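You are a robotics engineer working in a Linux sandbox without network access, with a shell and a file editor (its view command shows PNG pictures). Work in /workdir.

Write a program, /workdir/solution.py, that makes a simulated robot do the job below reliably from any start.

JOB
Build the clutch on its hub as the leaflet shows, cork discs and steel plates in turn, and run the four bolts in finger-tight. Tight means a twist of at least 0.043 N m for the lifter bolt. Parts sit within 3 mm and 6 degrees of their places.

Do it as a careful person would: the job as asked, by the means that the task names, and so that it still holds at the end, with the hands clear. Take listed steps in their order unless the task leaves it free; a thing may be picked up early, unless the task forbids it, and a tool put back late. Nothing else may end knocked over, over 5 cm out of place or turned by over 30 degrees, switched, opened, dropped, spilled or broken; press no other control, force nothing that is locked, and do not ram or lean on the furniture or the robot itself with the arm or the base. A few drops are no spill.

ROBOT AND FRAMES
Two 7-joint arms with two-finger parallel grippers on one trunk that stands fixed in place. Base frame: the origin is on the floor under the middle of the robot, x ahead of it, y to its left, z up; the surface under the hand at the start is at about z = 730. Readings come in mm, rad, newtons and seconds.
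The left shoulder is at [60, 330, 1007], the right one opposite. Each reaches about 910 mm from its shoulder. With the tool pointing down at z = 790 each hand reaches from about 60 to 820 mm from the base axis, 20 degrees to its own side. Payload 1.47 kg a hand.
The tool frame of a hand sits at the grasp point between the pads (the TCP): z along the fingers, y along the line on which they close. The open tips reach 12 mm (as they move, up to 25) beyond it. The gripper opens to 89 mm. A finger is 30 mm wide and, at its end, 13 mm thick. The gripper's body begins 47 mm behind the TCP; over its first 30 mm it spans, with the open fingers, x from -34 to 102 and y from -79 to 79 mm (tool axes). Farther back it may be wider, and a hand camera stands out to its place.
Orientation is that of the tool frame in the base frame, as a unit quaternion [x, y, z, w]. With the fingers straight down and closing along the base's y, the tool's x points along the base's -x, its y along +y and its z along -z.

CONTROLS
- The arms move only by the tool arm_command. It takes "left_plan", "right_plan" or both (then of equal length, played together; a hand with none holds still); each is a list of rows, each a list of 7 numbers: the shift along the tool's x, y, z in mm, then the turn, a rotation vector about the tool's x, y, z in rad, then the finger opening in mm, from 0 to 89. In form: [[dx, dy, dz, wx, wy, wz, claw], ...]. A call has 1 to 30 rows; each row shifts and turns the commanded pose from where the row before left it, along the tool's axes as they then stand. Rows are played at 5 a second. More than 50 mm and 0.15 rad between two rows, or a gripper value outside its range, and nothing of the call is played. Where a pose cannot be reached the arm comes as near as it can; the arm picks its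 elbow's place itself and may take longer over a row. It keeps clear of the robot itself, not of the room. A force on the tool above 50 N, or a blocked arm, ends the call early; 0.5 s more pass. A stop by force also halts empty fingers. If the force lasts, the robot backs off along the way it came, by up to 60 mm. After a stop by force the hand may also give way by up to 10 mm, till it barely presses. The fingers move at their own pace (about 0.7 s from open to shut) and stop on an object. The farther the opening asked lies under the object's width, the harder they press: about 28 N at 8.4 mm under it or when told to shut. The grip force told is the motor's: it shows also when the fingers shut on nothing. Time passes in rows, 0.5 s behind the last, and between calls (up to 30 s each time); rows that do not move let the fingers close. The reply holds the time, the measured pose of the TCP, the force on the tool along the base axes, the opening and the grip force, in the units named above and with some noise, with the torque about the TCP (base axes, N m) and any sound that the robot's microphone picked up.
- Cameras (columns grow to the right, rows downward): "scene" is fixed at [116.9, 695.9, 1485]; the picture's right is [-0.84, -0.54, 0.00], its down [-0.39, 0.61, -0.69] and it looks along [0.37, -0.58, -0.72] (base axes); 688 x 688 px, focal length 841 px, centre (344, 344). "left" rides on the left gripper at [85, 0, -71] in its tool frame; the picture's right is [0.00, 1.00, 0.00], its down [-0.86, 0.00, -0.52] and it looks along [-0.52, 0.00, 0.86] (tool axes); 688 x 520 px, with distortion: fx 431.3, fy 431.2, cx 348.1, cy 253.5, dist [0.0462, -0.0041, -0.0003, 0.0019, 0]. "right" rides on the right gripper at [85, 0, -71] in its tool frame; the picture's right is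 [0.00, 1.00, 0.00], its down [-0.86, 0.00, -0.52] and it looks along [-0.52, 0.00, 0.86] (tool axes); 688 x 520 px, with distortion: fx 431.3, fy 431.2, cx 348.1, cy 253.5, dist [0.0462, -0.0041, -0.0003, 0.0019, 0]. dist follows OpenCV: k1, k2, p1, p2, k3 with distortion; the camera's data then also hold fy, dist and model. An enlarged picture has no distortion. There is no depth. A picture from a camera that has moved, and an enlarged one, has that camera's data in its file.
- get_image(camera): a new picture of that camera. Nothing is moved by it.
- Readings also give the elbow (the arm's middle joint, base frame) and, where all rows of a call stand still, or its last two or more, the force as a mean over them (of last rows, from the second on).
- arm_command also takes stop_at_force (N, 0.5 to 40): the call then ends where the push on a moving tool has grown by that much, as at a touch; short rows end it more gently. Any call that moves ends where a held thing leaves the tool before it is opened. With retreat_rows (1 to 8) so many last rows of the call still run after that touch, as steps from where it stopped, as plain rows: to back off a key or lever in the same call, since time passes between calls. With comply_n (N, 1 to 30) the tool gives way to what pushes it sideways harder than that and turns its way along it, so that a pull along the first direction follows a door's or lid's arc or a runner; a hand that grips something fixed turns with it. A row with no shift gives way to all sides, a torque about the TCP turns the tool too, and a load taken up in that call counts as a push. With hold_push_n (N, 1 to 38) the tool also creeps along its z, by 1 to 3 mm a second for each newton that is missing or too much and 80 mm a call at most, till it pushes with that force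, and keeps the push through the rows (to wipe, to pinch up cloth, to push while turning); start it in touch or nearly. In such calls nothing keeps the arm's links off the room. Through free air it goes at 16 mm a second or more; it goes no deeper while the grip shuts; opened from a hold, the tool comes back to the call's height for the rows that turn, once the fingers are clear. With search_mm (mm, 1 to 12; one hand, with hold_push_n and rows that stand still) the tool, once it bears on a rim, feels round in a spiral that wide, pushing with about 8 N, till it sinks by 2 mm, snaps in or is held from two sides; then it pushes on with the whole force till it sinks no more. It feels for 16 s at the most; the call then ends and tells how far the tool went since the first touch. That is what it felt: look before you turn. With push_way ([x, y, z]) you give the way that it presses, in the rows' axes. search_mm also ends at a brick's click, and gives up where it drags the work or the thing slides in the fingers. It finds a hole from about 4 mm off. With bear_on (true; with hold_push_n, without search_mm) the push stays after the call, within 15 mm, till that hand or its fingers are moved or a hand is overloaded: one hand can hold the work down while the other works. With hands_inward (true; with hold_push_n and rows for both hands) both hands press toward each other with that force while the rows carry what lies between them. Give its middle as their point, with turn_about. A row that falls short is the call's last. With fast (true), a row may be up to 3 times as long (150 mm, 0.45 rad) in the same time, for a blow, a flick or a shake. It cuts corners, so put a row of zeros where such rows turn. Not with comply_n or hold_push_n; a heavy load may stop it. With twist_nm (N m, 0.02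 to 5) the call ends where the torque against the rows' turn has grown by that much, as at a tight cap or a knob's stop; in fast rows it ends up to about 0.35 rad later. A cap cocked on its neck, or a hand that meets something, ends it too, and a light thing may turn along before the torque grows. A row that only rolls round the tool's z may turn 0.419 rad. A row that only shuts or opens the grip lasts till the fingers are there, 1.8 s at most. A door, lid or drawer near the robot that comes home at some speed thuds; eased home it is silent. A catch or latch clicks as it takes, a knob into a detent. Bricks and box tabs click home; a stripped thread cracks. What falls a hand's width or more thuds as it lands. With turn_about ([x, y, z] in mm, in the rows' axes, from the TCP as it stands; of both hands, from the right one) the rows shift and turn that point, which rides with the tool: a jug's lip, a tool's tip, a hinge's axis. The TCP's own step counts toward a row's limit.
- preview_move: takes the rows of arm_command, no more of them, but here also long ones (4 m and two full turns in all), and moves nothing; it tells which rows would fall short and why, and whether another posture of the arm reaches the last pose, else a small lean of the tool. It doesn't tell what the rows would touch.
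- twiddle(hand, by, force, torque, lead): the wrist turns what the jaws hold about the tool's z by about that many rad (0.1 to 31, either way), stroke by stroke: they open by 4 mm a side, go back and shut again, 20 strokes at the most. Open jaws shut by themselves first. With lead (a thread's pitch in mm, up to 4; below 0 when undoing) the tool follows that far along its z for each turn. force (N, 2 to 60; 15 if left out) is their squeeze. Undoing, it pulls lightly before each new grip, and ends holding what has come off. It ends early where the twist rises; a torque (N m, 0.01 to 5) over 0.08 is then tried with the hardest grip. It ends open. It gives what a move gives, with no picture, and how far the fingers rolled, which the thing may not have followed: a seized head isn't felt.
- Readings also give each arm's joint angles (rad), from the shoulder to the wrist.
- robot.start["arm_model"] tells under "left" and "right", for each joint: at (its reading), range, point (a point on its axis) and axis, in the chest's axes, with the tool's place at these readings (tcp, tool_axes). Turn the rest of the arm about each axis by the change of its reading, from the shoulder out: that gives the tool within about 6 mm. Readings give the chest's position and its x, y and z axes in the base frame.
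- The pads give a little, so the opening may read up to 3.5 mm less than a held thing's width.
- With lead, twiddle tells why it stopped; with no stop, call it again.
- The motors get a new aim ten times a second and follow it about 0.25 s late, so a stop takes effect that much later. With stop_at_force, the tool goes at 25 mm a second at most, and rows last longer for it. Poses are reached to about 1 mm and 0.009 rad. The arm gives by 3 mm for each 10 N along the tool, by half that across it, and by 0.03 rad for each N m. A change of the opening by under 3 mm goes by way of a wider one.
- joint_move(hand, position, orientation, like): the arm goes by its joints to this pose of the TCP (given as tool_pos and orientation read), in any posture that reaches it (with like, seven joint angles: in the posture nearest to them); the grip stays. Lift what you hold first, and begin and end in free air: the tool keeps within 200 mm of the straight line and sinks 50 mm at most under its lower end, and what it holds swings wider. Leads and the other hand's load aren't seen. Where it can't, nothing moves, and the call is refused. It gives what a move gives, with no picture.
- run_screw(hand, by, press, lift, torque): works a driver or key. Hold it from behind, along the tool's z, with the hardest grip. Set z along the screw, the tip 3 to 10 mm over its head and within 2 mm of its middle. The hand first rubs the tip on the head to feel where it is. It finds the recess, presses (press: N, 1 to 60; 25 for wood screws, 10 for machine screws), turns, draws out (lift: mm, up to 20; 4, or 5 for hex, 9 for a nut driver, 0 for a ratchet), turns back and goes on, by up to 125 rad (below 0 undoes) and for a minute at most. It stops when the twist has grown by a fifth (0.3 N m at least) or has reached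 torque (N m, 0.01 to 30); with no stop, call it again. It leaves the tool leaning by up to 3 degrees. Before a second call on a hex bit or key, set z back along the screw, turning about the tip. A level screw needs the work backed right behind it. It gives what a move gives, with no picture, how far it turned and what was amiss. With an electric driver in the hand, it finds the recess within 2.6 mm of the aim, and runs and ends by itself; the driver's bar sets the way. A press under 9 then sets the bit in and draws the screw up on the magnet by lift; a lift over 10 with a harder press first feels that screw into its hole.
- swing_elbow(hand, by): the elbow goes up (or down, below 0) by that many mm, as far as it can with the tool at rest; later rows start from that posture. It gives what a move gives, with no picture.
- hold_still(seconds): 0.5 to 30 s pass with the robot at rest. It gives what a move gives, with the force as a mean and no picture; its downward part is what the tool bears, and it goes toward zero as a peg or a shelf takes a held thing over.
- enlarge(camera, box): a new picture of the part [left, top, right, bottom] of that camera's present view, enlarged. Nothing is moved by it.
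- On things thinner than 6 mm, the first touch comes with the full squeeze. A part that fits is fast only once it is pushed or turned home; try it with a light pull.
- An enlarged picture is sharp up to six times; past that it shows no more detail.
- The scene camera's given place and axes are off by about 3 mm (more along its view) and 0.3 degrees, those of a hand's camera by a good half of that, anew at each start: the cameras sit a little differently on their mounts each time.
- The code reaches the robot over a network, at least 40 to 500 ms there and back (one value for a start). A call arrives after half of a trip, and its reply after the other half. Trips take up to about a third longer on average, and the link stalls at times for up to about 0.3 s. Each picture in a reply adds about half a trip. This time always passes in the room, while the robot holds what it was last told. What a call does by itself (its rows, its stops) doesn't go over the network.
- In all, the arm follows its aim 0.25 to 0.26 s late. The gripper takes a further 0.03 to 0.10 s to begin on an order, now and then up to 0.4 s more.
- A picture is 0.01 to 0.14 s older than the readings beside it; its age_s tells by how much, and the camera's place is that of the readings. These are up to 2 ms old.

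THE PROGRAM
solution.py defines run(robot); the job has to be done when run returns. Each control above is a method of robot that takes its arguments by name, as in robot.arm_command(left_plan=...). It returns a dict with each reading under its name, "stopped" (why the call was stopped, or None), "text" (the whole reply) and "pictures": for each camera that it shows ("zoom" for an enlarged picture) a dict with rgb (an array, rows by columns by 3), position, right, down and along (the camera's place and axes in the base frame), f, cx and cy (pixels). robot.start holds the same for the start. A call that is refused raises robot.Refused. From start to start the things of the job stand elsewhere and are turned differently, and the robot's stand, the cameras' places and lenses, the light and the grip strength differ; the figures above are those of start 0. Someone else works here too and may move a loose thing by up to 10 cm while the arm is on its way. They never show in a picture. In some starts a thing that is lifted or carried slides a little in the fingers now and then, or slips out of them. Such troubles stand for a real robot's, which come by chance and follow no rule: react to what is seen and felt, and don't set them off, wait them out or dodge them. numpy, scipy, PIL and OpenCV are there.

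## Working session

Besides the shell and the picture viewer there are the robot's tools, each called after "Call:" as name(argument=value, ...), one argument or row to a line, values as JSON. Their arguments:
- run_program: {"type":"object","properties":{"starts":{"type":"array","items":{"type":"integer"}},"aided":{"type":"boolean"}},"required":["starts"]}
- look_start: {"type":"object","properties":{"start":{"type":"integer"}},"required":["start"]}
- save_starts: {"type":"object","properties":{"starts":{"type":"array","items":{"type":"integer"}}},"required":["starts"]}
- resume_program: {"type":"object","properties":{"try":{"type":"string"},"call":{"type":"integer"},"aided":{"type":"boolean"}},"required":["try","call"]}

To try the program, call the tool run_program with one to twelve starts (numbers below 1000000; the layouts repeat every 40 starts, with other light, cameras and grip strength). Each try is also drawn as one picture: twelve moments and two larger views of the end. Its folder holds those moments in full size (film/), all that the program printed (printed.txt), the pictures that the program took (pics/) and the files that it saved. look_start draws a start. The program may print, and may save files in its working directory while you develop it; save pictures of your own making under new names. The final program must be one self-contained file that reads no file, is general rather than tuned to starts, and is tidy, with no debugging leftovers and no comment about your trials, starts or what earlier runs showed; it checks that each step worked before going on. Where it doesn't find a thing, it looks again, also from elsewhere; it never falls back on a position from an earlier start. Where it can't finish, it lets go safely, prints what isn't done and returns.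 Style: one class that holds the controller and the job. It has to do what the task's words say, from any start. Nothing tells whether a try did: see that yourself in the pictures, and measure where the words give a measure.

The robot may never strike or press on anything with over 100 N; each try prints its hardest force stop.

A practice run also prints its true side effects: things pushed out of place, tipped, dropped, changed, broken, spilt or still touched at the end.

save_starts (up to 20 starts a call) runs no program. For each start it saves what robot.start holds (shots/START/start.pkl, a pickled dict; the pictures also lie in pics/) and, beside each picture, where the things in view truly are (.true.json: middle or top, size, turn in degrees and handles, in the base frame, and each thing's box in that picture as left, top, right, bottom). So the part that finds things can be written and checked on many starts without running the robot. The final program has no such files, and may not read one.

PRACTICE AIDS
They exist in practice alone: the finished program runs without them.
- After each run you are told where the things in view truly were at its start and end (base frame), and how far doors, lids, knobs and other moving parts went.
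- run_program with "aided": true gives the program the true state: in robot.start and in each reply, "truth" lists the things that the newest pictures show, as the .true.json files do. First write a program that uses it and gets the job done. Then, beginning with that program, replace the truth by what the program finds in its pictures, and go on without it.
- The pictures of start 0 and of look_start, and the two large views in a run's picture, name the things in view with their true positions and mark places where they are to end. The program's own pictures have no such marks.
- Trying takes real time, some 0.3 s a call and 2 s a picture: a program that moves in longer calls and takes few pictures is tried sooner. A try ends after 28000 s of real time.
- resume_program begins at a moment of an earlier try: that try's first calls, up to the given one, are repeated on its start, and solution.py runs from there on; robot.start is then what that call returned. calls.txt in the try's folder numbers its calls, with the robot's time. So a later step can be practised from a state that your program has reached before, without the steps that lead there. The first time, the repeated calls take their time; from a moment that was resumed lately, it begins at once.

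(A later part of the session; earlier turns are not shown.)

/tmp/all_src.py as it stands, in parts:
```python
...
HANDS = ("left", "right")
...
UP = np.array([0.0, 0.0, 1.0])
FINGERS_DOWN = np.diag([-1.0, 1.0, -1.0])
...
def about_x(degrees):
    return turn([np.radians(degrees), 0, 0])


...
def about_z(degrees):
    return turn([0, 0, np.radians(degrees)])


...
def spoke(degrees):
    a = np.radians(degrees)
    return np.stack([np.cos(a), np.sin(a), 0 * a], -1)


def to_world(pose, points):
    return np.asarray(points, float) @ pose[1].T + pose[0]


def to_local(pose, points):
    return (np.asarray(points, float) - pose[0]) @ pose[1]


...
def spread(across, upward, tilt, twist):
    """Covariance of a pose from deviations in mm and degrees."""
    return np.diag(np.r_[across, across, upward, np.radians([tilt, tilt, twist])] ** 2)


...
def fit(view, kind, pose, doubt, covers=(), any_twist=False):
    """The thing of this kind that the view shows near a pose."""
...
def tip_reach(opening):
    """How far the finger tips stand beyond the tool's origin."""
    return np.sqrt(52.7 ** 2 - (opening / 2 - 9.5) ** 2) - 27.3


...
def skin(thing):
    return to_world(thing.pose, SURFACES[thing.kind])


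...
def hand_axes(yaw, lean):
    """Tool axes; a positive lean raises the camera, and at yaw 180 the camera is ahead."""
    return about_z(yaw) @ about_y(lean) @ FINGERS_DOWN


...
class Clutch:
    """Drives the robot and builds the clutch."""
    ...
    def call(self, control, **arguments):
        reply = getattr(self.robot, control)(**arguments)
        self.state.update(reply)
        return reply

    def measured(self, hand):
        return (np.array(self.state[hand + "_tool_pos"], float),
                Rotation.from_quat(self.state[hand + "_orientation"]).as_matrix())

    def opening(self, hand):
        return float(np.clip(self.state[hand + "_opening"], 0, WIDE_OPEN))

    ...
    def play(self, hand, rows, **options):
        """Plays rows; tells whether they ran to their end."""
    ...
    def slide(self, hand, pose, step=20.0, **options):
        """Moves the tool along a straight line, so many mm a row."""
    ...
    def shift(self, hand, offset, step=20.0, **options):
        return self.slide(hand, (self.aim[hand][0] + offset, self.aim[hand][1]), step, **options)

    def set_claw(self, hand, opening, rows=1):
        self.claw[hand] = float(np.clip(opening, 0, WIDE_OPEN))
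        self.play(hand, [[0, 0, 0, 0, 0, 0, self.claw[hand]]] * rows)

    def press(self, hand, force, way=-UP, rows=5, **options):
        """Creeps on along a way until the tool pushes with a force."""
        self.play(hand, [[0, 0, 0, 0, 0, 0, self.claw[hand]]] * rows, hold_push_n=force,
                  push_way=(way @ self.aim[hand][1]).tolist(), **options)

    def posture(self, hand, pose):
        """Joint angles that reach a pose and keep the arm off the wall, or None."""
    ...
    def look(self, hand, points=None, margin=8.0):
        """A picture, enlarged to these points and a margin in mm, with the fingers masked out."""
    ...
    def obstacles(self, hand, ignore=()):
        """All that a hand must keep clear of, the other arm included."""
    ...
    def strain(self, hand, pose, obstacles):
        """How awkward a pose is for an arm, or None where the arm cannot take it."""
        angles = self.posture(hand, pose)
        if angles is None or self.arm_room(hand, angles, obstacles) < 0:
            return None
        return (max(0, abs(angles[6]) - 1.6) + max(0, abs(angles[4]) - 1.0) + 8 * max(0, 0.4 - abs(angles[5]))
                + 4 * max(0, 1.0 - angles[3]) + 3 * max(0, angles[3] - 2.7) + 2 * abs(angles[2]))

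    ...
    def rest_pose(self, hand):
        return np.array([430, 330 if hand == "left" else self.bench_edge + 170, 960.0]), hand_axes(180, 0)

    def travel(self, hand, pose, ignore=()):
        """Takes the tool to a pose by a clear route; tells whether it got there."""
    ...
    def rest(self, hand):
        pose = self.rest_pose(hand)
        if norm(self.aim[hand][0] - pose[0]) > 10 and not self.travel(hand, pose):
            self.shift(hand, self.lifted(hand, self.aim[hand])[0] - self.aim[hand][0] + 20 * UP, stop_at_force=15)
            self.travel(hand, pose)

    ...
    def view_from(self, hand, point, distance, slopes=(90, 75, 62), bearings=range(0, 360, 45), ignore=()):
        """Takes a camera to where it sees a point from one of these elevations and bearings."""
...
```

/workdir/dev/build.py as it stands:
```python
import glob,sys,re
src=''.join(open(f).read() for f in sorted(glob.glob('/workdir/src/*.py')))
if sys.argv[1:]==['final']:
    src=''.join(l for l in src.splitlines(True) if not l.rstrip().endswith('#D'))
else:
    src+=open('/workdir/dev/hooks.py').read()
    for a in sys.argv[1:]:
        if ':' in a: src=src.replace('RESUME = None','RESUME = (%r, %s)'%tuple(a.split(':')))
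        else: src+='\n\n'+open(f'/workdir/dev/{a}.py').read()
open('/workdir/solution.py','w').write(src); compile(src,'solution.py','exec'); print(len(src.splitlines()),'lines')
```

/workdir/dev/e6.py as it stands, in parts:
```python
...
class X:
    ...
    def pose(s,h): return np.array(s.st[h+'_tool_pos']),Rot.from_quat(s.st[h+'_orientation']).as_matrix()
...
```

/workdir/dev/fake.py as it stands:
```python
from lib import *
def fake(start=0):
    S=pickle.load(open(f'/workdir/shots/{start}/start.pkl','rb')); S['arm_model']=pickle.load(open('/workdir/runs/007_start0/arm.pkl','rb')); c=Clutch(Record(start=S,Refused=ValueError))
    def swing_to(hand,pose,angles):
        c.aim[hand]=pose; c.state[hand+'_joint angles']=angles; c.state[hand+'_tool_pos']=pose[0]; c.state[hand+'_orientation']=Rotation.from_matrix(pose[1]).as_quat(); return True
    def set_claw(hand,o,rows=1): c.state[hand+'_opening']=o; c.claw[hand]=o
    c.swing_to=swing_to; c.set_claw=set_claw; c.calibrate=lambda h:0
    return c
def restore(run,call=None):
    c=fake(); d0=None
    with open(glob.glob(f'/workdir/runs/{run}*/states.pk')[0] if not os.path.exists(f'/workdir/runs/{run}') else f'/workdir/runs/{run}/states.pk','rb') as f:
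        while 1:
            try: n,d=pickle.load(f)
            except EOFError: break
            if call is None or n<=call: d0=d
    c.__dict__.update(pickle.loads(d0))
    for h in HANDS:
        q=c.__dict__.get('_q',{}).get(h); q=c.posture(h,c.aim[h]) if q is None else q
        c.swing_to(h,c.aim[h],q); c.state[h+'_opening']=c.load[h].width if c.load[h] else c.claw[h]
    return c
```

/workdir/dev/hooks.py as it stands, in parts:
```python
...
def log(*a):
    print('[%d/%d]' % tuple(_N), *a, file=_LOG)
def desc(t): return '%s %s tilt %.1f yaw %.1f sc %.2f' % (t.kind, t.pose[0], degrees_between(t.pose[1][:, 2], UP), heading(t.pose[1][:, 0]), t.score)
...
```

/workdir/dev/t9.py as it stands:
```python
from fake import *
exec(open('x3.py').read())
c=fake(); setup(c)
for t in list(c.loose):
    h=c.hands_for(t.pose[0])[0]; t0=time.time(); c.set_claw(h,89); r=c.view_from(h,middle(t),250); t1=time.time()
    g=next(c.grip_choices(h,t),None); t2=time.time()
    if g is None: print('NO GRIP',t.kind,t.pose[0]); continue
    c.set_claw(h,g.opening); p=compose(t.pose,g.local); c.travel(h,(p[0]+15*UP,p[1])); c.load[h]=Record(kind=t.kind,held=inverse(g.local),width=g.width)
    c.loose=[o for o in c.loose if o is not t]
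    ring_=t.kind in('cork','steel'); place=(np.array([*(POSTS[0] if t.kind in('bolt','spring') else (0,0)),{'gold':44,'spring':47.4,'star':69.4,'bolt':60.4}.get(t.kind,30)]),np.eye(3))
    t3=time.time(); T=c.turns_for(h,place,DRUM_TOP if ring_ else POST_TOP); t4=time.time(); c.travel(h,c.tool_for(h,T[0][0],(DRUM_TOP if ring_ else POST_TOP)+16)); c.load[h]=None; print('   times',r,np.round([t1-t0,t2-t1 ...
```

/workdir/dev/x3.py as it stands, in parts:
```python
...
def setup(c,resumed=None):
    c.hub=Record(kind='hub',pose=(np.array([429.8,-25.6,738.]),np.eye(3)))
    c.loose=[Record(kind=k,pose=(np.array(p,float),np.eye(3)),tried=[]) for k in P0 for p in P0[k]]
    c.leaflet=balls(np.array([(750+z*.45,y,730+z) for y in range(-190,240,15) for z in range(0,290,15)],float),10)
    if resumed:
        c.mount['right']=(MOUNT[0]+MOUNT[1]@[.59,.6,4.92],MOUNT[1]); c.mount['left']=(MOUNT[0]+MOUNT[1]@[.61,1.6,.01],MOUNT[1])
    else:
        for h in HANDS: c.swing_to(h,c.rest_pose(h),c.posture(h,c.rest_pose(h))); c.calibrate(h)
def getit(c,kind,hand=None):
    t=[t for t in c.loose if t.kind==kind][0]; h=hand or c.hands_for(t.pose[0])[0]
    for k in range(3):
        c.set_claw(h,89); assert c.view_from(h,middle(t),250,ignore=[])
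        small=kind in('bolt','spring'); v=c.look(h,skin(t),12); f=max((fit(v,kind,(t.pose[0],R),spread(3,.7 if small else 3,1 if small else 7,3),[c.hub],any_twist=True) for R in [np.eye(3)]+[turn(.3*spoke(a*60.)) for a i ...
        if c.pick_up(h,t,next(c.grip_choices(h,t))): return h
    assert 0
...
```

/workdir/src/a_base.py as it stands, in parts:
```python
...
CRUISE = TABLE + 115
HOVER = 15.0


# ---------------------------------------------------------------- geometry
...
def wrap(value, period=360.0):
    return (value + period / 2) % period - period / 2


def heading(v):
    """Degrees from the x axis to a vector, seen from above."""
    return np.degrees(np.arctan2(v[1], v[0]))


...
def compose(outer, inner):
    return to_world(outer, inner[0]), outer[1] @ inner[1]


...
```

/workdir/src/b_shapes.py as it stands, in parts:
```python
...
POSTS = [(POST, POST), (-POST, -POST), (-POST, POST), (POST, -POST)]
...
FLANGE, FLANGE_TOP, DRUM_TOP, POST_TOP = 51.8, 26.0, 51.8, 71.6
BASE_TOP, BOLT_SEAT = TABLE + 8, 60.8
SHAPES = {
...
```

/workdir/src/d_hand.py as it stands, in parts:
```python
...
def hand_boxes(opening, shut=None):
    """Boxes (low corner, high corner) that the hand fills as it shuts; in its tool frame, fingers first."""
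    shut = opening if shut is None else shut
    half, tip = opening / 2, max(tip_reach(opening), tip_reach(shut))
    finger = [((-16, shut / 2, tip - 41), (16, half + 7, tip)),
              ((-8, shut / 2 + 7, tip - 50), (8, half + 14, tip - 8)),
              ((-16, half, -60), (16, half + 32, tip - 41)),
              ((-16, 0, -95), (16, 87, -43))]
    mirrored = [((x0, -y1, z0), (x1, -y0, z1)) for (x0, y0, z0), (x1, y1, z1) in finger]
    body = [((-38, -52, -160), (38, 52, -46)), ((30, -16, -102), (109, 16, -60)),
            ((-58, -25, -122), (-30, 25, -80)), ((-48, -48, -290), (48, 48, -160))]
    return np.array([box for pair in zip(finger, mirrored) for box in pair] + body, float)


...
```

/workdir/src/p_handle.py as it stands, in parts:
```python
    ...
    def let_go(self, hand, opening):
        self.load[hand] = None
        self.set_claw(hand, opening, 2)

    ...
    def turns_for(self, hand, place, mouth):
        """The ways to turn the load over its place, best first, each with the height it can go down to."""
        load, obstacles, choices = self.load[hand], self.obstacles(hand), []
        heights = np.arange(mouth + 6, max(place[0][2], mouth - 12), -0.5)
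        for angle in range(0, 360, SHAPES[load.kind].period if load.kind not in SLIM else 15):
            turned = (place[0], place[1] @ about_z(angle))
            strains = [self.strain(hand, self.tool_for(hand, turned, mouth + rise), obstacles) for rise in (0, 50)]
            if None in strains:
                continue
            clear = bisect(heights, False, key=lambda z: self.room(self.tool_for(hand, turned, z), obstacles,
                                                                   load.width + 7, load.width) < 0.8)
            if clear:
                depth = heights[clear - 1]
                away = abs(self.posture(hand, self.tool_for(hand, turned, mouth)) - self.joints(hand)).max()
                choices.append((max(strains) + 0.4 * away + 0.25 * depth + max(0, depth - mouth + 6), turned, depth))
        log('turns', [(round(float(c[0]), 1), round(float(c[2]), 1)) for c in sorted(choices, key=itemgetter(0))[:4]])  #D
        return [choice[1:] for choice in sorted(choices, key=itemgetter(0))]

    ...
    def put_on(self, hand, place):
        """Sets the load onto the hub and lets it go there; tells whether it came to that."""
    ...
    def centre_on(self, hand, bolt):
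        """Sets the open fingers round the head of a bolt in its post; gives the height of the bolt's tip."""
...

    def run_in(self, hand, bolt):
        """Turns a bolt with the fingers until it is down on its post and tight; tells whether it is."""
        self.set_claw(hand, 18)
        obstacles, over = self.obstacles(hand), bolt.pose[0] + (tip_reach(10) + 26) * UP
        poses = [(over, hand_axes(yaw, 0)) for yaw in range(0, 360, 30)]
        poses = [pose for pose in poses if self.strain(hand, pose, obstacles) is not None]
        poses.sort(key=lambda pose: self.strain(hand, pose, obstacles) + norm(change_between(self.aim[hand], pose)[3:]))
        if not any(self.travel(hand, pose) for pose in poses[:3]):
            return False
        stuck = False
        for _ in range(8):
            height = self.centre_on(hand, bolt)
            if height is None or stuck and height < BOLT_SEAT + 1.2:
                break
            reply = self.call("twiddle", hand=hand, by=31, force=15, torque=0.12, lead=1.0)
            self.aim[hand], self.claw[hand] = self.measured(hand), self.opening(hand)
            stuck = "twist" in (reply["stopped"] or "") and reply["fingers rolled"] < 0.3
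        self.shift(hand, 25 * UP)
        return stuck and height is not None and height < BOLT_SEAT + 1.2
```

Call:
run_program(
  starts=[0],
)

```text
start 0: the program ran to its end; ended at 67 s after 35 calls; force stops 0; side effects: none; picture: runs/048_start0/film.png
truly, at the start (base frame, mm): cork clutch disc middle [474.0, 383.0, 744.0], turned 106.0 degrees; steel clutch plate middle [481.0, -411.0, 741.0], turned -176.0 degrees; cork clutch disc middle [396.0, 196.0, 744.0], turned 178.0 degrees; steel clutch plate middle [370.0, -107.0, 738.0], turned -40.0 degrees; cork clutch disc middle [597.0, 355.0, 741.0], turned -44.0 degrees; steel clutch plate middle [563.0, -309.0, 741.0], turned -100.0 degrees; cork clutch disc middle [503.0, 240.0, 744.0], turned -172.0 degrees; gold pressure plate middle [418.0, -262.0, 749.0], turned 74.0 degrees; blue coil spring middle [515.0, -84.0, 741.0], turned -16.0 degrees; blue coil spring middle [641.0, -110.0, 747.0], turned 123.0 degrees; blue coil spring middle [672.0, 117.0, 741.0], turned -106.0 degrees; blue coil spring middle [618.0, 57.0, 747.0], turned -165.0 degrees; star plate middle [493.0, 38.0, 743.0], turned 93.0 degrees; lifter bolt middle [718.0, -96.0, 741.0], turned 109.0 degrees; lifter bolt middle [332.0, 49.0, 741.0], turned 38.0 degrees; lifter bolt middle [709.0, -281.0, 741.0], turned 83.0 degrees
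truly, at the end (base frame, mm): cork clutch disc middle [474.0, 383.0, 744.0], turned 106.0 degrees; cork clutch disc middle [396.0, 196.0, 744.0], turned 178.0 degrees; steel clutch plate middle [370.0, -107.0, 738.0], turned -40.0 degrees; cork clutch disc middle [597.0, 355.0, 741.0], turned -44.0 degrees; cork clutch disc middle [503.0, 240.0, 744.0], turned -172.0 degrees; blue coil spring middle [515.0, -84.0, 741.0], turned -16.0 degrees; blue coil spring middle [641.0, -110.0, 747.0], turned 123.0 degrees; blue coil spring middle [672.0, 117.0, 741.0], turned -106.0 degrees; blue coil spring middle [618.0, 57.0, 747.0], turned -165.0 degrees; star plate middle [493.0, 38.0, 743.0], turned 93.0 degrees; lifter bolt middle [718.0, -96.0, 741.0], turned 109.0 degrees; lifter bolt middle [332.0, 49.0, 741.0], turned 38.0 degrees; lifter bolt middle [504.0, -25.0, 741.0], turned 7.0 degrees; ribbed drain board middle [463.0, 287.0, 736.0], turned -92.0 degrees; peg board middle [600.0, -25.0, 737.0], turned -90.0 degrees; ribbed drain board middle [490.0, -293.0, 736.0], turned -90.0 degrees
```

```bash
cd /workdir; cat runs/048_start0/log.txt
```

```text
[7/4] travel right 1 [422.68 -50.36 911.62] [ 36.  -5.  -0. 135.  10.  40.   0.]
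[9/5] hub [429.28 -25.67 739.35] tilt 0.1 yaw -0.1 sc 0.81
[10/5] travel right 1 [337.49 -17.42 827.7 ] [ 49.   3.  -0. 139.  -0.  38. 138.]
[13/5] arm_command STOP stopped in row 28 (right hand): touch
[14/5] PROBE 3 False tip in hub [-70.33   8.28  23.6 ] thick 10.7 depth 2.4 [-0.74  0.22  0.7 ]
[17/5] arm_command STOP stopped in row 28 (right hand): touch
[18/5] PROBE 6 False tip in hub [-71.12   8.15  19.5 ] thick 11.7 depth 6.5 [-1.71 -0.38  0.32]
[21/5] arm_command STOP stopped in row 28 (right hand): touch
[22/5] PROBE 12 False tip in hub [-72.02   8.56  14.1 ] thick 12.4 depth 11.9 [-0.53 -0.18  0.27]
[25/5] arm_command STOP stopped in row 12 (right hand): touch
[26/5] PROBE 18 False tip in hub [-84.09   7.17   7.9 ] thick 24.5 depth 18.1 [-0.16 -0.23  0.29]
[29/5] arm_command STOP stopped in row 9 (right hand): touch
[30/5] PROBE 25 False tip in hub [-84.71   9.83   2.  ] thick 25.5 depth 24.0 [-1.76  1.46  1.07]
[33/5] arm_command STOP stopped in row 9 (right hand): touch
[34/5] PROBE 31 False tip in hub [-86.1    6.33  -5.7 ] thick 26.5 depth 31.7 [-0.4  -2.86 -0.87]
```

```bash
cd /workdir; ls runs/048_start0 runs/048_start0/film; python3 -c "
import cv2,glob
f=sorted(glob.glob('runs/048_start0/film/*'))
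print([ (x,cv2.imread(x).shape) for x in f[-4:]])"
```

```text
runs/048_start0:
calls.txt
film
film.png
log.txt
pics
printed.txt
solution.py
states.pk
views.pk

runs/048_start0/film:
00_0s.png
01_8s.png
02_13s.png
03_19s.png
04_26s.png
05_36s.png
06_36s.png
07_46s.png
08_53s.png
09_58s.png
10_64s.png
11_67s.png
[('runs/048_start0/film/08_53s.png', (400, 640, 3)), ('runs/048_start0/film/09_58s.png', (400, 640, 3)), ('runs/048_start0/film/10_64s.png', (400, 640, 3)), ('runs/048_start0/film/11_67s.png', (400, 640, 3))]
```

View /workdir/runs/048_start0/film.png

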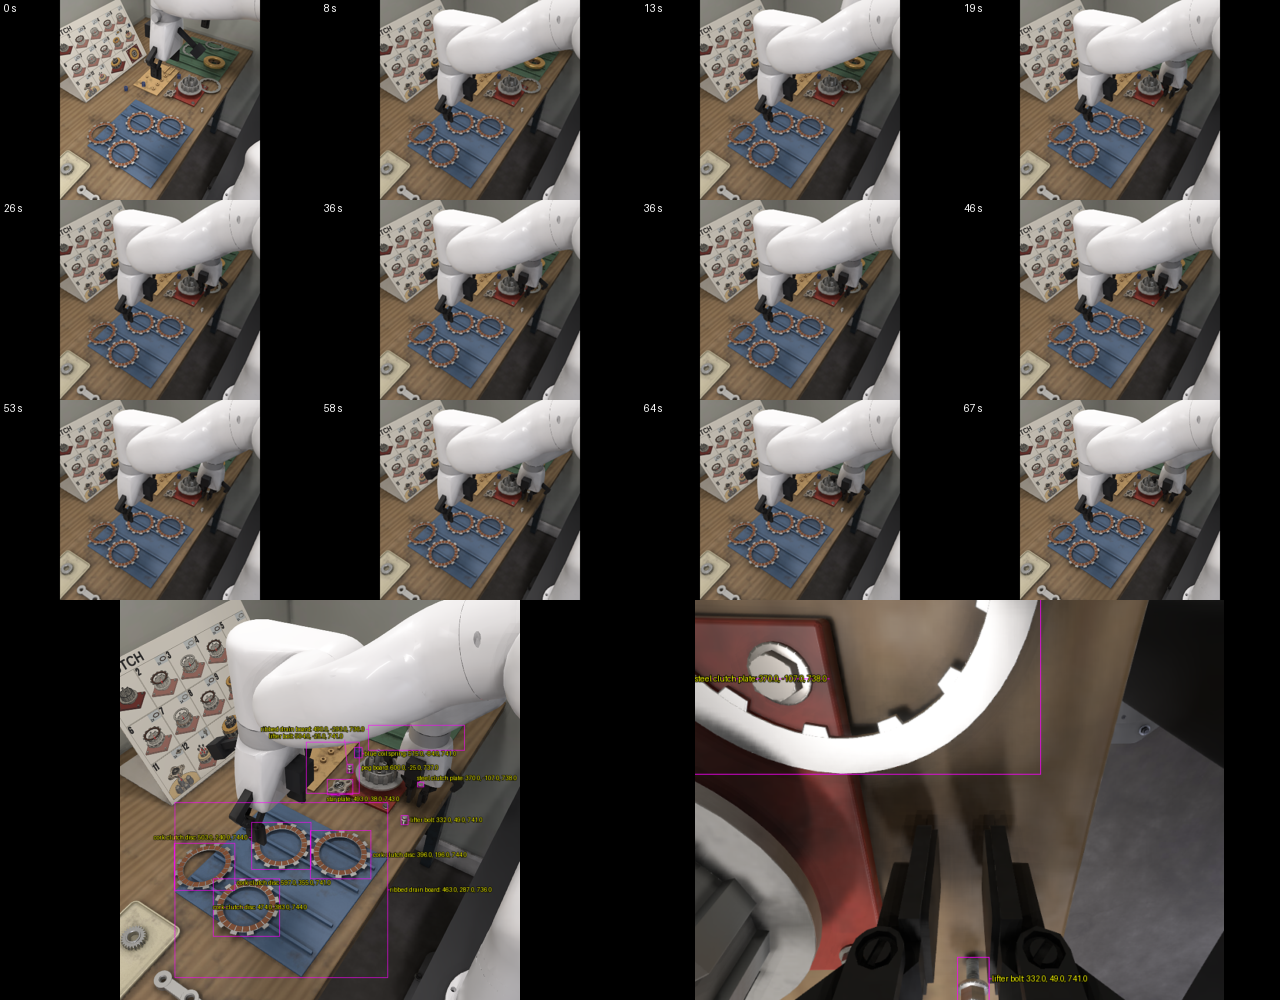

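```bash
cd /workdir/dev; cat > q.py <<'E'
from fake import *
exec(open('x3.py').read())
c=fake(); setup(c)
for hub in ([430,-25],[330,-120],[580,-30],[540,-135]):
  print('hub',hub)
  for dep in (25,35,45):
    for h in HANDS:
        c.swing_to(HANDS[1-HANDS.index(h)],c.rest_pose(HANDS[1-HANDS.index(h)]),c.posture(HANDS[1-HANDS.index(h)],c.rest_pose(HANDS[1-HANDS.index(h)])))
        row=[]
        for b in range(0,360,30):
            s=[]
            for side in (1,-1):
                R=about_z(b+90*side)@about_x(side*(90-dep))@FINGERS_DOWN
                z=R[:,2]; assert z@spoke(float(b))<0 or 1
                if z@spoke(float(b))>0: R=about_z(b+90*side)@about_x(-side*(90-dep))@FINGERS_DOWN
                low=-np.sign(R[2,1])
                tip=np.r_[hub,748]+33*spoke(float(b)); p=(tip-R@[0,low*44.5,12],R)
                a=c.posture(h,p); s.append('.' if a is None else 'x' if c.strain(h,p,c.obstacles(h)) is None else '%d'%min(9,c.strain(h,p,c.obstacles(h))))
            row.append('%3d:%s'%(b,''.join(s)))
        print(dep,h[0],' '.join(row))
E
python3 q.py
```

```text
hub [430, -25]
25 l   0:..  30:00  60:00  90:01 120:11 150:11 180:10 210:00 240:00 270:.. 300:.. 330:..
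25 r   0:..  30:..  60:..  90:00 120:00 150:00 180:01 210:11 240:11 270:00 300:00 330:00
35 l   0:01  30:00  60:00  90:01 120:11 150:11 180:10 210:00 240:00 270:xx 300:.. 330:..
35 r   0:00  30:..  60:11  90:00 120:00 150:00 180:01 210:11 240:11 270:10 300:00 330:00
45 l   0:00  30:00  60:00  90:01 120:22 150:22 180:10 210:00 240:00 270:00 300:10 330:01
45 r   0:00  30:00  60:00  90:00 120:00 150:00 180:01 210:22 240:11 270:10 300:00 330:00
hub [330, -120]
25 l   0:01  30:xx  60:xx  90:11 120:00 150:11 180:00 210:00 240:10 270:.. 300:.. 330:..
25 r   0:00  30:xx  60:xx  90:00 120:00 150:00 180:11 210:.. 240:.. 270:00 300:00 330:00
35 l   0:00  30:00  60:00  90:11 120:00 150:11 180:10 210:00 240:00 270:.. 300:.. 330:..
35 r   0:00  30:00  60:00  90:00 120:00 150:00 180:11 210:22 240:22 270:10 300:00 330:00
45 l   0:00  30:00  60:01  90:01 120:00 150:10 180:10 210:00 240:00 270:00 300:.. 330:xx
45 r   0:00  30:00  60:00  90:00 120:00 150:00 180:11 210:.. 240:21 270:10 300:00 330:00
hub [580, -30]
25 l   0:..  30:..  60:00  90:01 120:11 150:.. 180:xx 210:10 240:xx 270:.. 300:.. 330:..
25 r   0:..  30:..  60:..  90:.. 120:00 150:01 180:xx 210:00 240:11 270:10 300:00 330:..
35 l   0:..  30:..  60:00  90:01 120:11 150:00 180:10 210:10 240:00 270:.. 300:.. 330:..
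35 r   0:..  30:..  60:..  90:.. 120:00 150:01 180:11 210:00 240:11 270:10 300:00 330:..
45 l   0:..  30:..  60:00  90:01 120:12 150:00 180:10 210:10 240:00 270:.. 300:.. 330:..
45 r   0:..  30:..  60:..  90:12 120:00 150:01 180:01 210:00 240:10 270:10 300:00 330:21
hub [540, -135]
25 l   0:..  30:..  60:01  90:01 120:xx 150:xx 180:10 210:10 240:.. 270:.. 300:.. 330:..
25 r   0:..  30:..  60:..  90:00 120:xx 150:xx 180:11 210:11 240:10 270:10 300:00 330:..
35 l   0:..  30:..  60:00  90:01 120:12 150:21 180:10 210:00 240:.. 270:.. 300:.. 330:..
35 r   0:..  30:..  60:..  90:00 120:00 150:01 180:11 210:11 240:10 270:00 300:00 330:00
45 l   0:..  30:..  60:01  90:01 120:23 150:32 180:10 210:10 240:.. 270:.. 300:.. 330:..
45 r   0:10  30:..  60:00  90:00 120:00 150:01 180:11 210:32 240:10 270:00 300:00 330:00
```

```bash
cd /workdir; cat > dev/x5.py <<'E'
def run(robot):
    c=Clutch(robot); setup(c); h='left'; c.set_claw(h,89)
    for dep in (90,60,45,38,32,26,20):
        R=about_z(90)@about_x(90-dep)@FINGERS_DOWN
        if R[0,2]<0: R=about_z(90)@about_x(dep-90)@FINGERS_DOWN
        low=-np.sign(R[2,1]+1e-9); loc=np.array([0,low*44.5,tip_reach(89)])
        p=(np.array([470,105,730+28.])-R@loc,R)
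        if dep==90: p[0][0]=420
        if not c.travel(h,(p[0]+30*UP,R)): log('no',dep); continue
        c.slide(h,p,6,stop_at_force=5)
        ok=c.shift(h,-30*UP,1,stop_at_force=2); c.press(h,4,rows=4)
        r=c.call('hold_still',seconds=1); q=to_world(c.measured(h),loc); F=np.array(r[h+'_mean force'])
        c.press(h,14,rows=4); r=c.call('hold_still',seconds=2); F2=np.array(r[h+'_mean force']); T=np.array(r[h+'_torque'])
        log('PROBE',dep,ok,'pad tip above table %.1f'%(q[2]-730+.2*F[2]),F,F2,T,'contact x behind pad tip %.1f'%((R@loc)[0]+1000*T[1]/F2[2]),'opening',c.opening(h))
        c.shift(h,UP*30)
E
python3 dev/build.py x3 x5
```

```text
1321 lines
```

Call:
run_program(
  starts=[0],
)

```text
start 0: the program ran to its end; ended at 126 s after 65 calls; force stops 0; side effects: none; picture: runs/049_start0/film.png
truly, at the start (base frame, mm): cork clutch disc middle [474.0, 383.0, 744.0], turned 106.0 degrees; steel clutch plate middle [481.0, -411.0, 741.0], turned -176.0 degrees; cork clutch disc middle [396.0, 196.0, 744.0], turned 178.0 degrees; steel clutch plate middle [370.0, -107.0, 738.0], turned -40.0 degrees; cork clutch disc middle [597.0, 355.0, 741.0], turned -44.0 degrees; steel clutch plate middle [563.0, -309.0, 741.0], turned -100.0 degrees; cork clutch disc middle [503.0, 240.0, 744.0], turned -172.0 degrees; gold pressure plate middle [418.0, -262.0, 749.0], turned 74.0 degrees; blue coil spring middle [515.0, -84.0, 741.0], turned -16.0 degrees; blue coil spring middle [641.0, -110.0, 747.0], turned 123.0 degrees; blue coil spring middle [672.0, 117.0, 741.0], turned -106.0 degrees; blue coil spring middle [618.0, 57.0, 747.0], turned -165.0 degrees; star plate middle [493.0, 38.0, 743.0], turned 93.0 degrees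; lifter bolt middle [718.0, -96.0, 741.0], turned 109.0 degrees; lifter bolt middle [332.0, 49.0, 741.0], turned 38.0 degrees; lifter bolt middle [709.0, -281.0, 741.0], turned 83.0 degrees
truly, at the end (base frame, mm): cork clutch disc middle [474.0, 383.0, 744.0], turned 106.0 degrees; steel clutch plate middle [481.0, -411.0, 741.0], turned -176.0 degrees; cork clutch disc middle [396.0, 196.0, 744.0], turned 178.0 degrees; steel clutch plate middle [370.0, -107.0, 738.0], turned -40.0 degrees; cork clutch disc middle [597.0, 355.0, 741.0], turned -44.0 degrees; steel clutch plate middle [563.0, -309.0, 741.0], turned -100.0 degrees; cork clutch disc middle [503.0, 240.0, 744.0], turned -172.0 degrees; gold pressure plate middle [418.0, -262.0, 749.0], turned 74.0 degrees; blue coil spring middle [515.0, -84.0, 741.0], turned -16.0 degrees; blue coil spring middle [641.0, -110.0, 747.0], turned 123.0 degrees; blue coil spring middle [672.0, 117.0, 741.0], turned -106.0 degrees; blue coil spring middle [618.0, 57.0, 747.0], turned -165.0 degrees; star plate middle [493.0, 38.0, 743.0], turned 93.0 degrees; lifter bolt middle [718.0, -96.0, 741.0], turned 109.0 degrees; lifter bolt middle [332.0, 49.0, 741.0], turned 38.0 degrees; lifter bolt middle [709.0, -281.0, 741.0], turned 83.0 degrees
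```

```bash
cd /workdir; cat runs/049_start0/log.txt
```

```text
[7/4] travel left 1 [420.  105.  800.1] [ 32.   8.   0. 138.   0.  33. -58.]
[10/4] arm_command STOP stopped in row 29 (left hand): touch
[14/4] PROBE 90 False pad tip above table -0.7 [-1.65  1.03  4.8 ] [-4.99  3.41 14.63] [-0.01  0.18 -0.01] contact x behind pad tip 56.8 opening 89.0
[15/4] travel left 2 [502.49 105.   820.73] [ 25.  11.  -0. 137. -71.  13.   2.]
[19/4] arm_command STOP stopped in row 24 (left hand): touch
[23/4] PROBE 60 False pad tip above table 5.1 [-1.57  0.21  3.6 ] [-4.97  0.19  8.73] [ 0.    0.42 -0.01] contact x behind pad tip 15.6 opening 88.8
[24/4] travel left 2 [492.91 105.   828.02] [  30.    8.   -0.  140. -112.   22.   46.]
[28/4] arm_command STOP stopped in row 24 (left hand): touch
[32/4] PROBE 45 False pad tip above table 5.2 [-0.41  0.32  2.01] [-3.04  0.05  5.94] [ 0.01  0.26 -0.01] contact x behind pad tip 20.9 opening 88.5
[33/4] travel left 1 [487.86 105.   830.52] [  34.    7.    0.  143. -120.   31.   57.]
[36/4] arm_command STOP stopped in row 22 (left hand): touch
[40/4] PROBE 38 False pad tip above table 5.8 [-1.03 -0.8   2.04] [-2.92  0.61  6.79] [ 0.    0.35 -0.03] contact x behind pad tip 33.7 opening 88.7
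[41/4] travel left 1 [483.32 105.   832.15] [  38.    7.    0.  146. -125.   39.   64.]
[44/4] arm_command STOP stopped in row 23 (left hand): touch
[48/4] PROBE 32 False pad tip above table 5.9 [-0.51 -0.38  1.84] [-4.32  3.12 13.42] [ 0.13  0.8  -0.08] contact x behind pad tip 46.3 opening 89.0
[49/4] travel left 1 [478.63 105.   833.3 ] [  41.    8.   -0.  148. -127.   48.   69.]
[52/4] arm_command STOP stopped in row 22 (left hand): touch
[56/4] PROBE 26 False pad tip above table 6.9 [-0.71  1.12  2.02] [-3.77  2.31 13.51] [ 0.08  0.79 -0.04] contact x behind pad tip 49.8 opening 88.7
[57/4] travel left 1 [473.85 105.   833.95] [  45.   11.   -0.  150. -128.   57.   74.]
[60/4] arm_command STOP stopped in row 19 (left hand): touch
[64/4] PROBE 20 False pad tip above table 12.5 [ 0.18 -0.4   3.24] [-0.87  1.78 12.43] [ 0.08  0.94 -0.11] contact x behind pad tip 71.8 opening 88.7
```

```bash
cd /workdir; cat > dev/x5.py <<'E'
def run(robot):
    c=Clutch(robot); setup(c); h='right'; c.set_claw(h,89); c.view_from(h,to_world(c.hub.pose,[0,0,30]),230,(75,))
    v=c.look(h,skin(c.hub),8); c.hub=fit(v,'hub',c.hub.pose,spread(3,1,.3,1)); log(desc(c.hub))
    for o,b,d,side in ((16,180,15,0),(16,180,20,0),(16,180,28,0),(16,155,20,0),(50,180,20,0),(50,180,28,0)):
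        c.set_claw(h,o,3); u=spoke(float(b))
        R=hand_axes(b-90,0); p=(to_world(c.hub.pose,u*(51.8+o/2+32)+UP*(26-d+tip_reach(o))),R)
        c.travel(h,(p[0]+40*UP,R))
        c.slide(h,p,4,stop_at_force=5)
        ok=c.shift(h,-u*22,.8,stop_at_force=2)
        r=c.call('hold_still',seconds=1); q=to_local(c.hub.pose,to_world(c.measured(h),[0,0,tip_reach(o)]))
        c.press(h,12,-u,rows=6); r=c.call('hold_still',seconds=1); F=np.array(r[h+'_mean force']); T=np.mean([c.call('hold_still',seconds=.5)[h+'_torque'] for k in range(4)],0)
        log('PROBE',o,b,d,ok,'tip in hub',q,'r %.1f'%(q@u),'depth %.1f'%(26-q[2]),F,T,'contact',np.cross(F,T)/(F@F)*1000,'tcp z in hub %.1f'%(q[2]+tip_reach(o)))
        c.shift(h,u*6); c.shift(h,UP*40)
E
python3 dev/build.py x3 x5
```

```text
1319 lines
```

Call:
run_program(
  starts=[0],
)

```text
start 0: the program ran to its end; ended at 134 s after 88 calls; force stops 0; side effects: none; picture: runs/050_start0/film.png
truly, at the start (base frame, mm): cork clutch disc middle [474.0, 383.0, 744.0], turned 106.0 degrees; steel clutch plate middle [481.0, -411.0, 741.0], turned -176.0 degrees; cork clutch disc middle [396.0, 196.0, 744.0], turned 178.0 degrees; steel clutch plate middle [370.0, -107.0, 738.0], turned -40.0 degrees; cork clutch disc middle [597.0, 355.0, 741.0], turned -44.0 degrees; steel clutch plate middle [563.0, -309.0, 741.0], turned -100.0 degrees; cork clutch disc middle [503.0, 240.0, 744.0], turned -172.0 degrees; gold pressure plate middle [418.0, -262.0, 749.0], turned 74.0 degrees; blue coil spring middle [515.0, -84.0, 741.0], turned -16.0 degrees; blue coil spring middle [641.0, -110.0, 747.0], turned 123.0 degrees; blue coil spring middle [672.0, 117.0, 741.0], turned -106.0 degrees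; blue coil spring middle [618.0, 57.0, 747.0], turned -165.0 degrees; star plate middle [493.0, 38.0, 743.0], turned 93.0 degrees; lifter bolt middle [718.0, -96.0, 741.0], turned 109.0 degrees; lifter bolt middle [332.0, 49.0, 741.0], turned 38.0 degrees; lifter bolt middle [709.0, -281.0, 741.0], turned 83.0 degrees
truly, at the end (base frame, mm): cork clutch disc middle [474.0, 383.0, 744.0], turned 106.0 degrees; cork clutch disc middle [396.0, 196.0, 744.0], turned 178.0 degrees; steel clutch plate middle [370.0, -107.0, 738.0], turned -40.0 degrees; cork clutch disc middle [597.0, 355.0, 741.0], turned -44.0 degrees; cork clutch disc middle [503.0, 240.0, 744.0], turned -172.0 degrees; blue coil spring middle [515.0, -84.0, 741.0], turned -16.0 degrees; blue coil spring middle [641.0, -110.0, 747.0], turned 123.0 degrees; blue coil spring middle [672.0, 117.0, 741.0], turned -106.0 degrees; blue coil spring middle [618.0, 57.0, 747.0], turned -165.0 degrees; star plate middle [493.0, 38.0, 743.0], turned 93.0 degrees; lifter bolt middle [718.0, -96.0, 741.0], turned 109.0 degrees; lifter bolt middle [332.0, 49.0, 741.0], turned 38.0 degrees; lifter bolt middle [504.0, -25.0, 741.0], turned 7.0 degrees; ribbed drain board middle [463.0, 287.0, 736.0], turned -92.0 degrees; peg board middle [600.0, -25.0, 737.0], turned -90.0 degrees; ribbed drain board middle [490.0, -293.0, 736.0], turned -90.0 degrees
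```

```bash
cd /workdir; grep PROBE runs/050_start0/log.txt
```

```text
[20/5] PROBE 16 180 15 False tip in hub [-81.6    0.25  10.82] r 81.6 depth 15.2 [-2.9   0.13  1.5 ] [-0.   -0.02  0.  ] contact [3.19 0.33 6.14] tcp z in hub 36.2
[33/5] PROBE 16 180 20 False tip in hub [-84.2    0.77   4.72] r 84.2 depth 21.3 [-12.27  -1.6    4.38] [ 0.04 -0.45 -0.07] contact [12.13 -3.66 32.64] tcp z in hub 30.1
[46/5] PROBE 16 180 28 False tip in hub [-85.63  -1.41  -3.39] r 85.6 depth 29.4 [-12.25  -1.89   4.04] [ 0.05 -0.44 -0.13] contact [11.9  -8.12 32.3 ] tcp z in hub 22.0
[60/5] PROBE 16 155 20 False tip in hub [-76.74  34.8    6.8 ] r 84.3 depth 19.2 [-11.47   3.27   2.19] [-0.09 -0.3  -0.08] contact [ 2.73 -7.62 25.65] tcp z in hub 32.2
[73/5] PROBE 50 180 20 False tip in hub [-90.23  -1.11   5.72] r 90.2 depth 20.3 [-10.11  -0.96   2.05] [-0.01 -0.13 -0.03] contact [ 2.71 -2.55 12.16] tcp z in hub 28.8
[86/5] PROBE 50 180 28 False tip in hub [-99.7   -0.38  -2.18] r 99.7 depth 28.2 [-12.05  -2.17   4.13] [ 0.07 -0.59 -0.13] contact [16.28 -7.65 43.49] tcp z in hub 20.9
```

```bash
cd /workdir; python3 - <<'E'
import re
p='src/d_hand.py'; s=open(p).read()
a=s.index('    finger = [((-16, shut / 2'); b=s.index('    mirrored =')
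s=s[:a]+'''    finger = [((-15.5, shut / 2, tip - 57), (15.5, half + 9.5, tip)),
              ((-15.5, shut / 2, tip - 57), (15.5, half + 12.8, tip - 4)),
              ((-16, half, -95), (16, 44 + 0.82 * half, tip - 35 - half / 2))]
'''+s[b:]
open(p,'w').write(s)
p='src/b_shapes.py'; s=open(p).read()
s=s.replace('TABLE + 8, 60.8','TABLE + 8, 61.7'); open(p,'w').write(s)
E
cd dev; python3 t9.py 2>&1 | grep -v travel | head -70; tail -30 ../runs/039_start0/solution.py | cut -c1-260; cat ../runs/045_start0/calls.txt | tail -40 | cut -c1-150
```

```text
grip left cork cost 4.5 room 21.3 at [438.05 171.72 744.5 ] below 3.7 width 16.9 z [ 0.35  0.61 -0.71] of 154
turns [(22.7, 53.8), (25.3, 54.3), (26.0, 54.8)]
   times True [0.76 0.81 0.03 0.25 0.45]
grip left cork cost 3.8 room 18.9 at [503.   288.55 744.5 ] below 3.7 width 16.9 z [ 0.71 -0.   -0.71] of 172
turns [(22.7, 53.3), (23.8, 53.8), (24.4, 54.3)]
   times True [0.84 0.76 0.06 0.26 0.39]
grip left cork cost 4.1 room 22.8 at [474.   334.45 744.5 ] below 3.7 width 16.9 z [ 0.71 -0.   -0.71] of 168
turns [(23.4, 53.8), (24.3, 54.3), (25.0, 54.8)]
   times True [0.82 0.64 0.05 0.2  0.43]
grip left cork cost 0.0 room 19.8 at [597.   306.45 741.5 ] below 3.7 width 16.9 z [ 0.71 -0.   -0.71] of 166
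turns [(23.4, 53.8), (24.3, 54.3), (25.0, 54.8)]
   times True [0.7  0.52 0.07 0.22 0.43]
grip right steel cost 0.8 room 18.6 at [ 607.05 -297.2   741.  ] below 3.2 width 11.0 z [ 0.18 -0.68 -0.71] of 133
turns [(26.4, 56.8)]
   times True [1.14 1.11 0.09 0.26 0.33]
grip right steel cost 0.9 room 18.6 at [ 525.05 -422.8   741.  ] below 3.2 width 11.0 z [-0.18 -0.68 -0.71] of 69
turns [(26.5, 56.8)]
   times True [1.56 1.84 0.06 0.28 0.48]
grip right steel cost 7.6 room 17.8 at [ 337.76 -139.24  738.  ] below 1.0 width 11.0 z [-0.5   0.5  -0.71] of 50
turns [(25.6, 54.8), (26.6, 56.8), (27.8, 56.3), (28.1, 57.3)]
   times True [1.16 0.45 0.14 0.2  0.69]
grip right gold cost 0.7 room 38.5 at [ 453.51 -241.5   752.5 ] below 4.0 width 23.7 z [ 0.25 -0.43 -0.87] of 72
turns [(19.2, 67.1), (19.9, 66.6), (20.7, 66.6)]
   times True [1.19 0.33 0.01 0.04 0.13]
grip left star cost 1.0 room 5.6 at [493.   38.  741.5] below 2.0 width 59.6 z [ 0.  0. -1.] of 7
turns [(21.5, 69.6), (22.0, 69.6), (22.6, 69.6)]
   times True [0.67 0.07 0.06 0.04 0.1 ]
grip right spring cost 0.5 room 4.8 at [515. -84. 746.] below 7 width 16 z [ 0.    0.5  -0.87] of 138
turns [(15.3, 60.1), (15.4, 60.1), (15.5, 60.1), (15.6, 60.1)]
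   times True [0.71 0.85 0.08 0.3  0.07]
grip left spring cost 0.0 room 33.7 at [618.  57. 752.] below 7 width 16 z [ 0.48  0.13 -0.87] of 170
turns [(15.2, 60.1), (15.4, 60.1), (15.5, 60.1), (15.8, 60.1)]
   times True [0.52 0.45 0.04 0.28 0.09]
grip right spring cost 0.0 room 33.7 at [ 641. -110.  752.] below 7 width 16 z [ 0.25  0.43 -0.87] of 164
turns [(15.3, 60.1), (15.5, 60.1), (15.5, 60.1), (15.7, 60.1)]
   times True [0.58 0.47 0.01 0.3  0.07]
grip left spring cost 0.0 room 27.7 at [672. 117. 746.] below 7 width 16 z [ 0.25 -0.43 -0.87] of 150
turns [(15.3, 60.1), (15.5, 60.1), (15.7, 60.1), (15.7, 60.1)]
   times True [0.48 0.39 0.01 0.35 0.07]
grip left bolt cost 0.3 room 17.8 at [332.   49.  748.5] below 3.5 width 10.5 z [ 0.22  0.13 -0.97] of 172
turns [(15.3, 60.6), (15.4, 60.6), (15.5, 60.6), (15.6, 60.6)]
   times True [0.62 0.72 0.07 0.22 0.07]
grip right bolt cost 2.0 room 4.2 at [504.  -25.  748.5] below 3.5 width 10.5 z [ 0.  0. -1.] of 37
turns [(15.2, 60.6), (15.2, 60.6), (15.3, 60.6), (15.3, 60.6)]
   times True [0.66 0.81 0.05 0.26 0.07]
grip right bolt cost 0.0 room 36.4 at [ 709.  -281.   748.5] below 3.5 width 10.5 z [ 0.22 -0.13 -0.97] of 156
turns [(15.4, 60.6), (15.4, 60.6), (15.4, 60.6), (15.4, 60.6)]
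   times True [0.76 0.45 0.01 0.24 0.08]
grip right bolt cost 1.0 room 4.9 at [718.  -96.  748.5] below 3.5 width 10.5 z [ 0.43 -0.25 -0.87] of 36
turns [(15.5, 60.6), (15.7, 60.6), (15.8, 60.6), (15.9, 60.6)]
   times True [0.42 0.34 0.01 0.25 0.07]
    else:
        for h in HANDS: c.swing_to(h,c.rest_pose(h),c.posture(h,c.rest_pose(h))); c.calibrate(h)
def getit(c,kind,hand=None):
    t=[t for t in c.loose if t.kind==kind][0]; h=hand or c.hands_for(t.pose[0])[0]
    for k in range(3):
        c.set_claw(h,89); assert c.view_from(h,middle(t),250,ignore=[])
        small=kind in('bolt','spring'); v=c.look(h,skin(t),12); f=max((fit(v,kind,(t.pose[0],R),spread(3,.7 if small else 3,1 if small else 7,3),[c.hub],any_twist=True) for R in [np.eye(3)]+[turn(.3*spoke(a*60.)) for a in range(6) if kind=='star']),key=attrget
        if c.pick_up(h,t,next(c.grip_choices(h,t))): return h
    assert 0
def result(c,h,kind,place):
    c.set_claw(h,89); c.view_from(h,to_world(c.hub.pose,[0,0,50]),220,(62,))
    v=c.look(h,skin(c.hub)[skin(c.hub)[:,2]>755],6); hub=fit(v,'hub',c.hub.pose,spread(1,1,.3,.3),c.built)
    t=max((fit(v,kind,compose(c.hub.pose,(place[0]+UP*z,place[1])),spread(1,3,4,2),[c.hub],any_twist=kind=='spring') for z in(0,6,12,20)),key=lambda t:t.score); log('RESULT',desc(t),to_local(hub.pose,t.pose[0]),'for',place[0])
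    c.built.append(Record(kind=kind,pose=compose(c.hub.pose,place if kind!='star' else compose(inverse(hub.pose),t.pose))))
def ring(c,kind,z):
    h=getit(c,kind); place=(np.array([0,0,z]),np.eye(3)); turned,depth=c.turns_for(h,place,DRUM_TOP)[0]; depth=max(depth,DRUM_TOP+.5)
    assert c.travel(h,c.tool_for(h,turned,depth+14))
    ok=c.line_up(h,turned,depth,.9); log('lined',ok,depth)
    c.let_go(h,c.opening(h)+7); c.shift(h,UP*25); result(c,h,kind,place)
STACK=[('cork',26),('steel',29),('cork',31),('steel',34),('cork',36),('steel',39),('cork',41)]


def run(robot):
    c=Clutch(robot); h='left'
    for k in range(1,4):
        place=(np.array([*POSTS[k],BOLT_SEAT]),np.eye(3))
        h=getit(c,'bolt'); ok=c.put_on(h,place); log('PUT',ok); c.let_go(h,c.opening(h)+7); c.shift(h,20*UP)
        b=Record(kind='bolt',pose=compose(c.hub.pose,(np.array([*POSTS[k],68]),np.eye(3)))); c.built.append(b)
        log('RUN IN',c.run_in(h,b)); c.set_claw(h,89)
    c.rest('left'); c.rest('right')
602 1107.8 s twiddle
603 1118.8 s twiddle
604 1119.7 s arm_command
605 1119.8 s enlarge
606 1121.2 s arm_command
607 1122.3 s joint_move
608 1122.4 s enlarge
609 1124.2 s arm_command
610 1124.3 s enlarge
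611 1125.2 s arm_command
612 1136.5 s twiddle
613 1137.9 s arm_command
614 1138.0 s enlarge
615 1139.5 s arm_command
616 1140.7 s joint_move
617 1140.8 s enlarge
618 1142.7 s arm_command
619 1142.8 s enlarge
620 1143.8 s arm_command
621 1190.8 s twiddle
622 1192.8 s twiddle
623 1194.9 s twiddle
624 1195.9 s arm_command
625 1196.0 s enlarge
626 1197.3 s arm_command
627 1199.4 s joint_move
628 1200.3 s joint_move
629 1200.4 s enlarge
630 1202.2 s arm_command
631 1202.2 s enlarge
632 1203.2 s arm_command
633 1203.3 s enlarge
634 1204.2 s arm_command
635 1204.3 s enlarge
636 1205.2 s arm_command
637 1205.3 s enlarge
638 1206.3 s arm_command
639 1217.8 s twiddle
640 1219.3 s arm_command
641 1219.4 s enlarge
```

```bash
cd /workdir; grep -h shut runs/029_start0/log.txt runs/032_start0/log.txt runs/039_start0/log.txt | head -20; python3 - <<'E'
p='src/p_handle.py'; s=open(p).read()
s=s.replace("load.width + 7, load.width) < 0.8)","load.width + RELEASE, load.width) < 0.8)")
a=s.index('    def run_in(')
s=s[:a]+'''    def roll_to(self, hand, yaw):
        """Turns the upright tool about its own axis to a yaw that counts from the hub's."""
        self.slide(hand, (self.aim[hand][0], self.hub.pose[1] @ hand_axes(yaw, 0)), stop_at_force=6)

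    def strokes(self, hand, count):
        """Short strokes of the fingers on a bolt's head; tells whether they ran without meeting a twist."""
        shut, free, half = 5.0, self.claw[hand], np.radians(STROKE / 2)
        rows = [(0, 0, shut), (0, half, shut), (0, half, shut), (0, 0, free), (0, -half, free), (0, -half, free),
                (PITCH / 6, 0, free)]
        return self.play(hand, [[0, 0, down, 0, 0, roll, claw] for down, roll, claw in rows] * count)

    def run_in(self, hand, bolt):
        """Turns a bolt with the fingers until it is down on its post and tight; tells whether it is.

        The fingers clear the other heads only while they close along a side of the square of posts.
        """
        self.set_claw(hand, 15)
        obstacles, over = self.obstacles(hand), bolt.pose[0] + (tip_reach(10) + 26) * UP
        poses = {side: (over, self.hub.pose[1] @ hand_axes(side + STROKE / 2, 0)) for side in range(0, 360, 90)}
        strains = {side: self.strain(hand, pose, obstacles) for side, pose in poses.items()}
        sides = sorted((side for side in poses if strains[side] is not None), key=strains.get)
        side = next((side for side in sides if self.travel(hand, poses[side])), None)
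        if side is None:
            return False
        for _ in range(14):
            height = self.centre_on(hand, bolt)
            log('HEIGHT', height, 'hex %.1f' % wrap(heading(bolt.pose[1][:, 0]), 60), self.state['t'], self.state[hand + '_force'], self.state[hand + '_torque'])  #D
            if height is None:
                break
            self.strokes(hand, 4)
        self.shift(hand, 25 * UP)
'''
open(p,'w').write(s)
p='src/b_shapes.py'; s=open(p).read()
s=s.replace('TABLE + 8, 61.7','TABLE + 8, 61.7\nPITCH = 1.0'); open(p,'w').write(s)
p='src/a_base.py'; s=open(p).read()
s=s.replace('HOVER = 15.0','HOVER = 15.0\nRELEASE = 5.5\nSTROKE = 46.0'); open(p,'w').write(s)
E
cat > dev/x5.py <<'E'
def run(robot):
    c=Clutch(robot); h='left'
    for k in range(1,3):
        place=(np.array([*POSTS[k],BOLT_SEAT]),np.eye(3))
        h=getit(c,'bolt'); ok=c.put_on(h,place); log('PUT',ok); c.let_go(h,c.opening(h)+RELEASE); c.shift(h,20*UP)
        b=Record(kind='bolt',pose=compose(c.hub.pose,(np.array([*POSTS[k],68]),np.eye(3)))); c.built.append(b)
        log('RUN IN',c.run_in(h,b)); c.set_claw(h,89)
    c.rest('left'); c.rest('right')
E
python3 dev/build.py x3 x5 037_start0:435
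```

```text
[15/7]   shut 16.2 13.1 [-0.4, -0.1, 1.5]
[38/13]   shut 10.7 15.6 [-0.5, 0.1, 3.1]
[63/20]   shut 16.1 13.8 [-0.1, -0.6, 3.5]
[104/31]   shut 10.8 15.6 [-0.7, -0.2, 0.9]
[129/38]   shut 16.3 13.6 [-0.9, 0.8, 1.1]
[174/49]   shut 10.7 15.6 [-0.6, 0.7, 4.3]
[201/56]   shut 16.5 13.1 [-0.4, 1.0, -0.1]
[226/63]   shut 23.6 27.9 [0.6, 0.6, -0.4]
[387/3]   shut 47.0 27.9 [-0.6, 0.0, 0.9]
[413/11]   shut 11.7 28.0 [-0.5, 0.4, -0.9]
[446/3]   shut 10.2 27.7 [0.2, -0.3, 0.5]
[499/24]   shut 10.1 28.1 [0.3, -0.4, 0.9]
[563/50]   shut 10.0 27.7 [-0.5, 0.1, -0.1]
1328 lines
```

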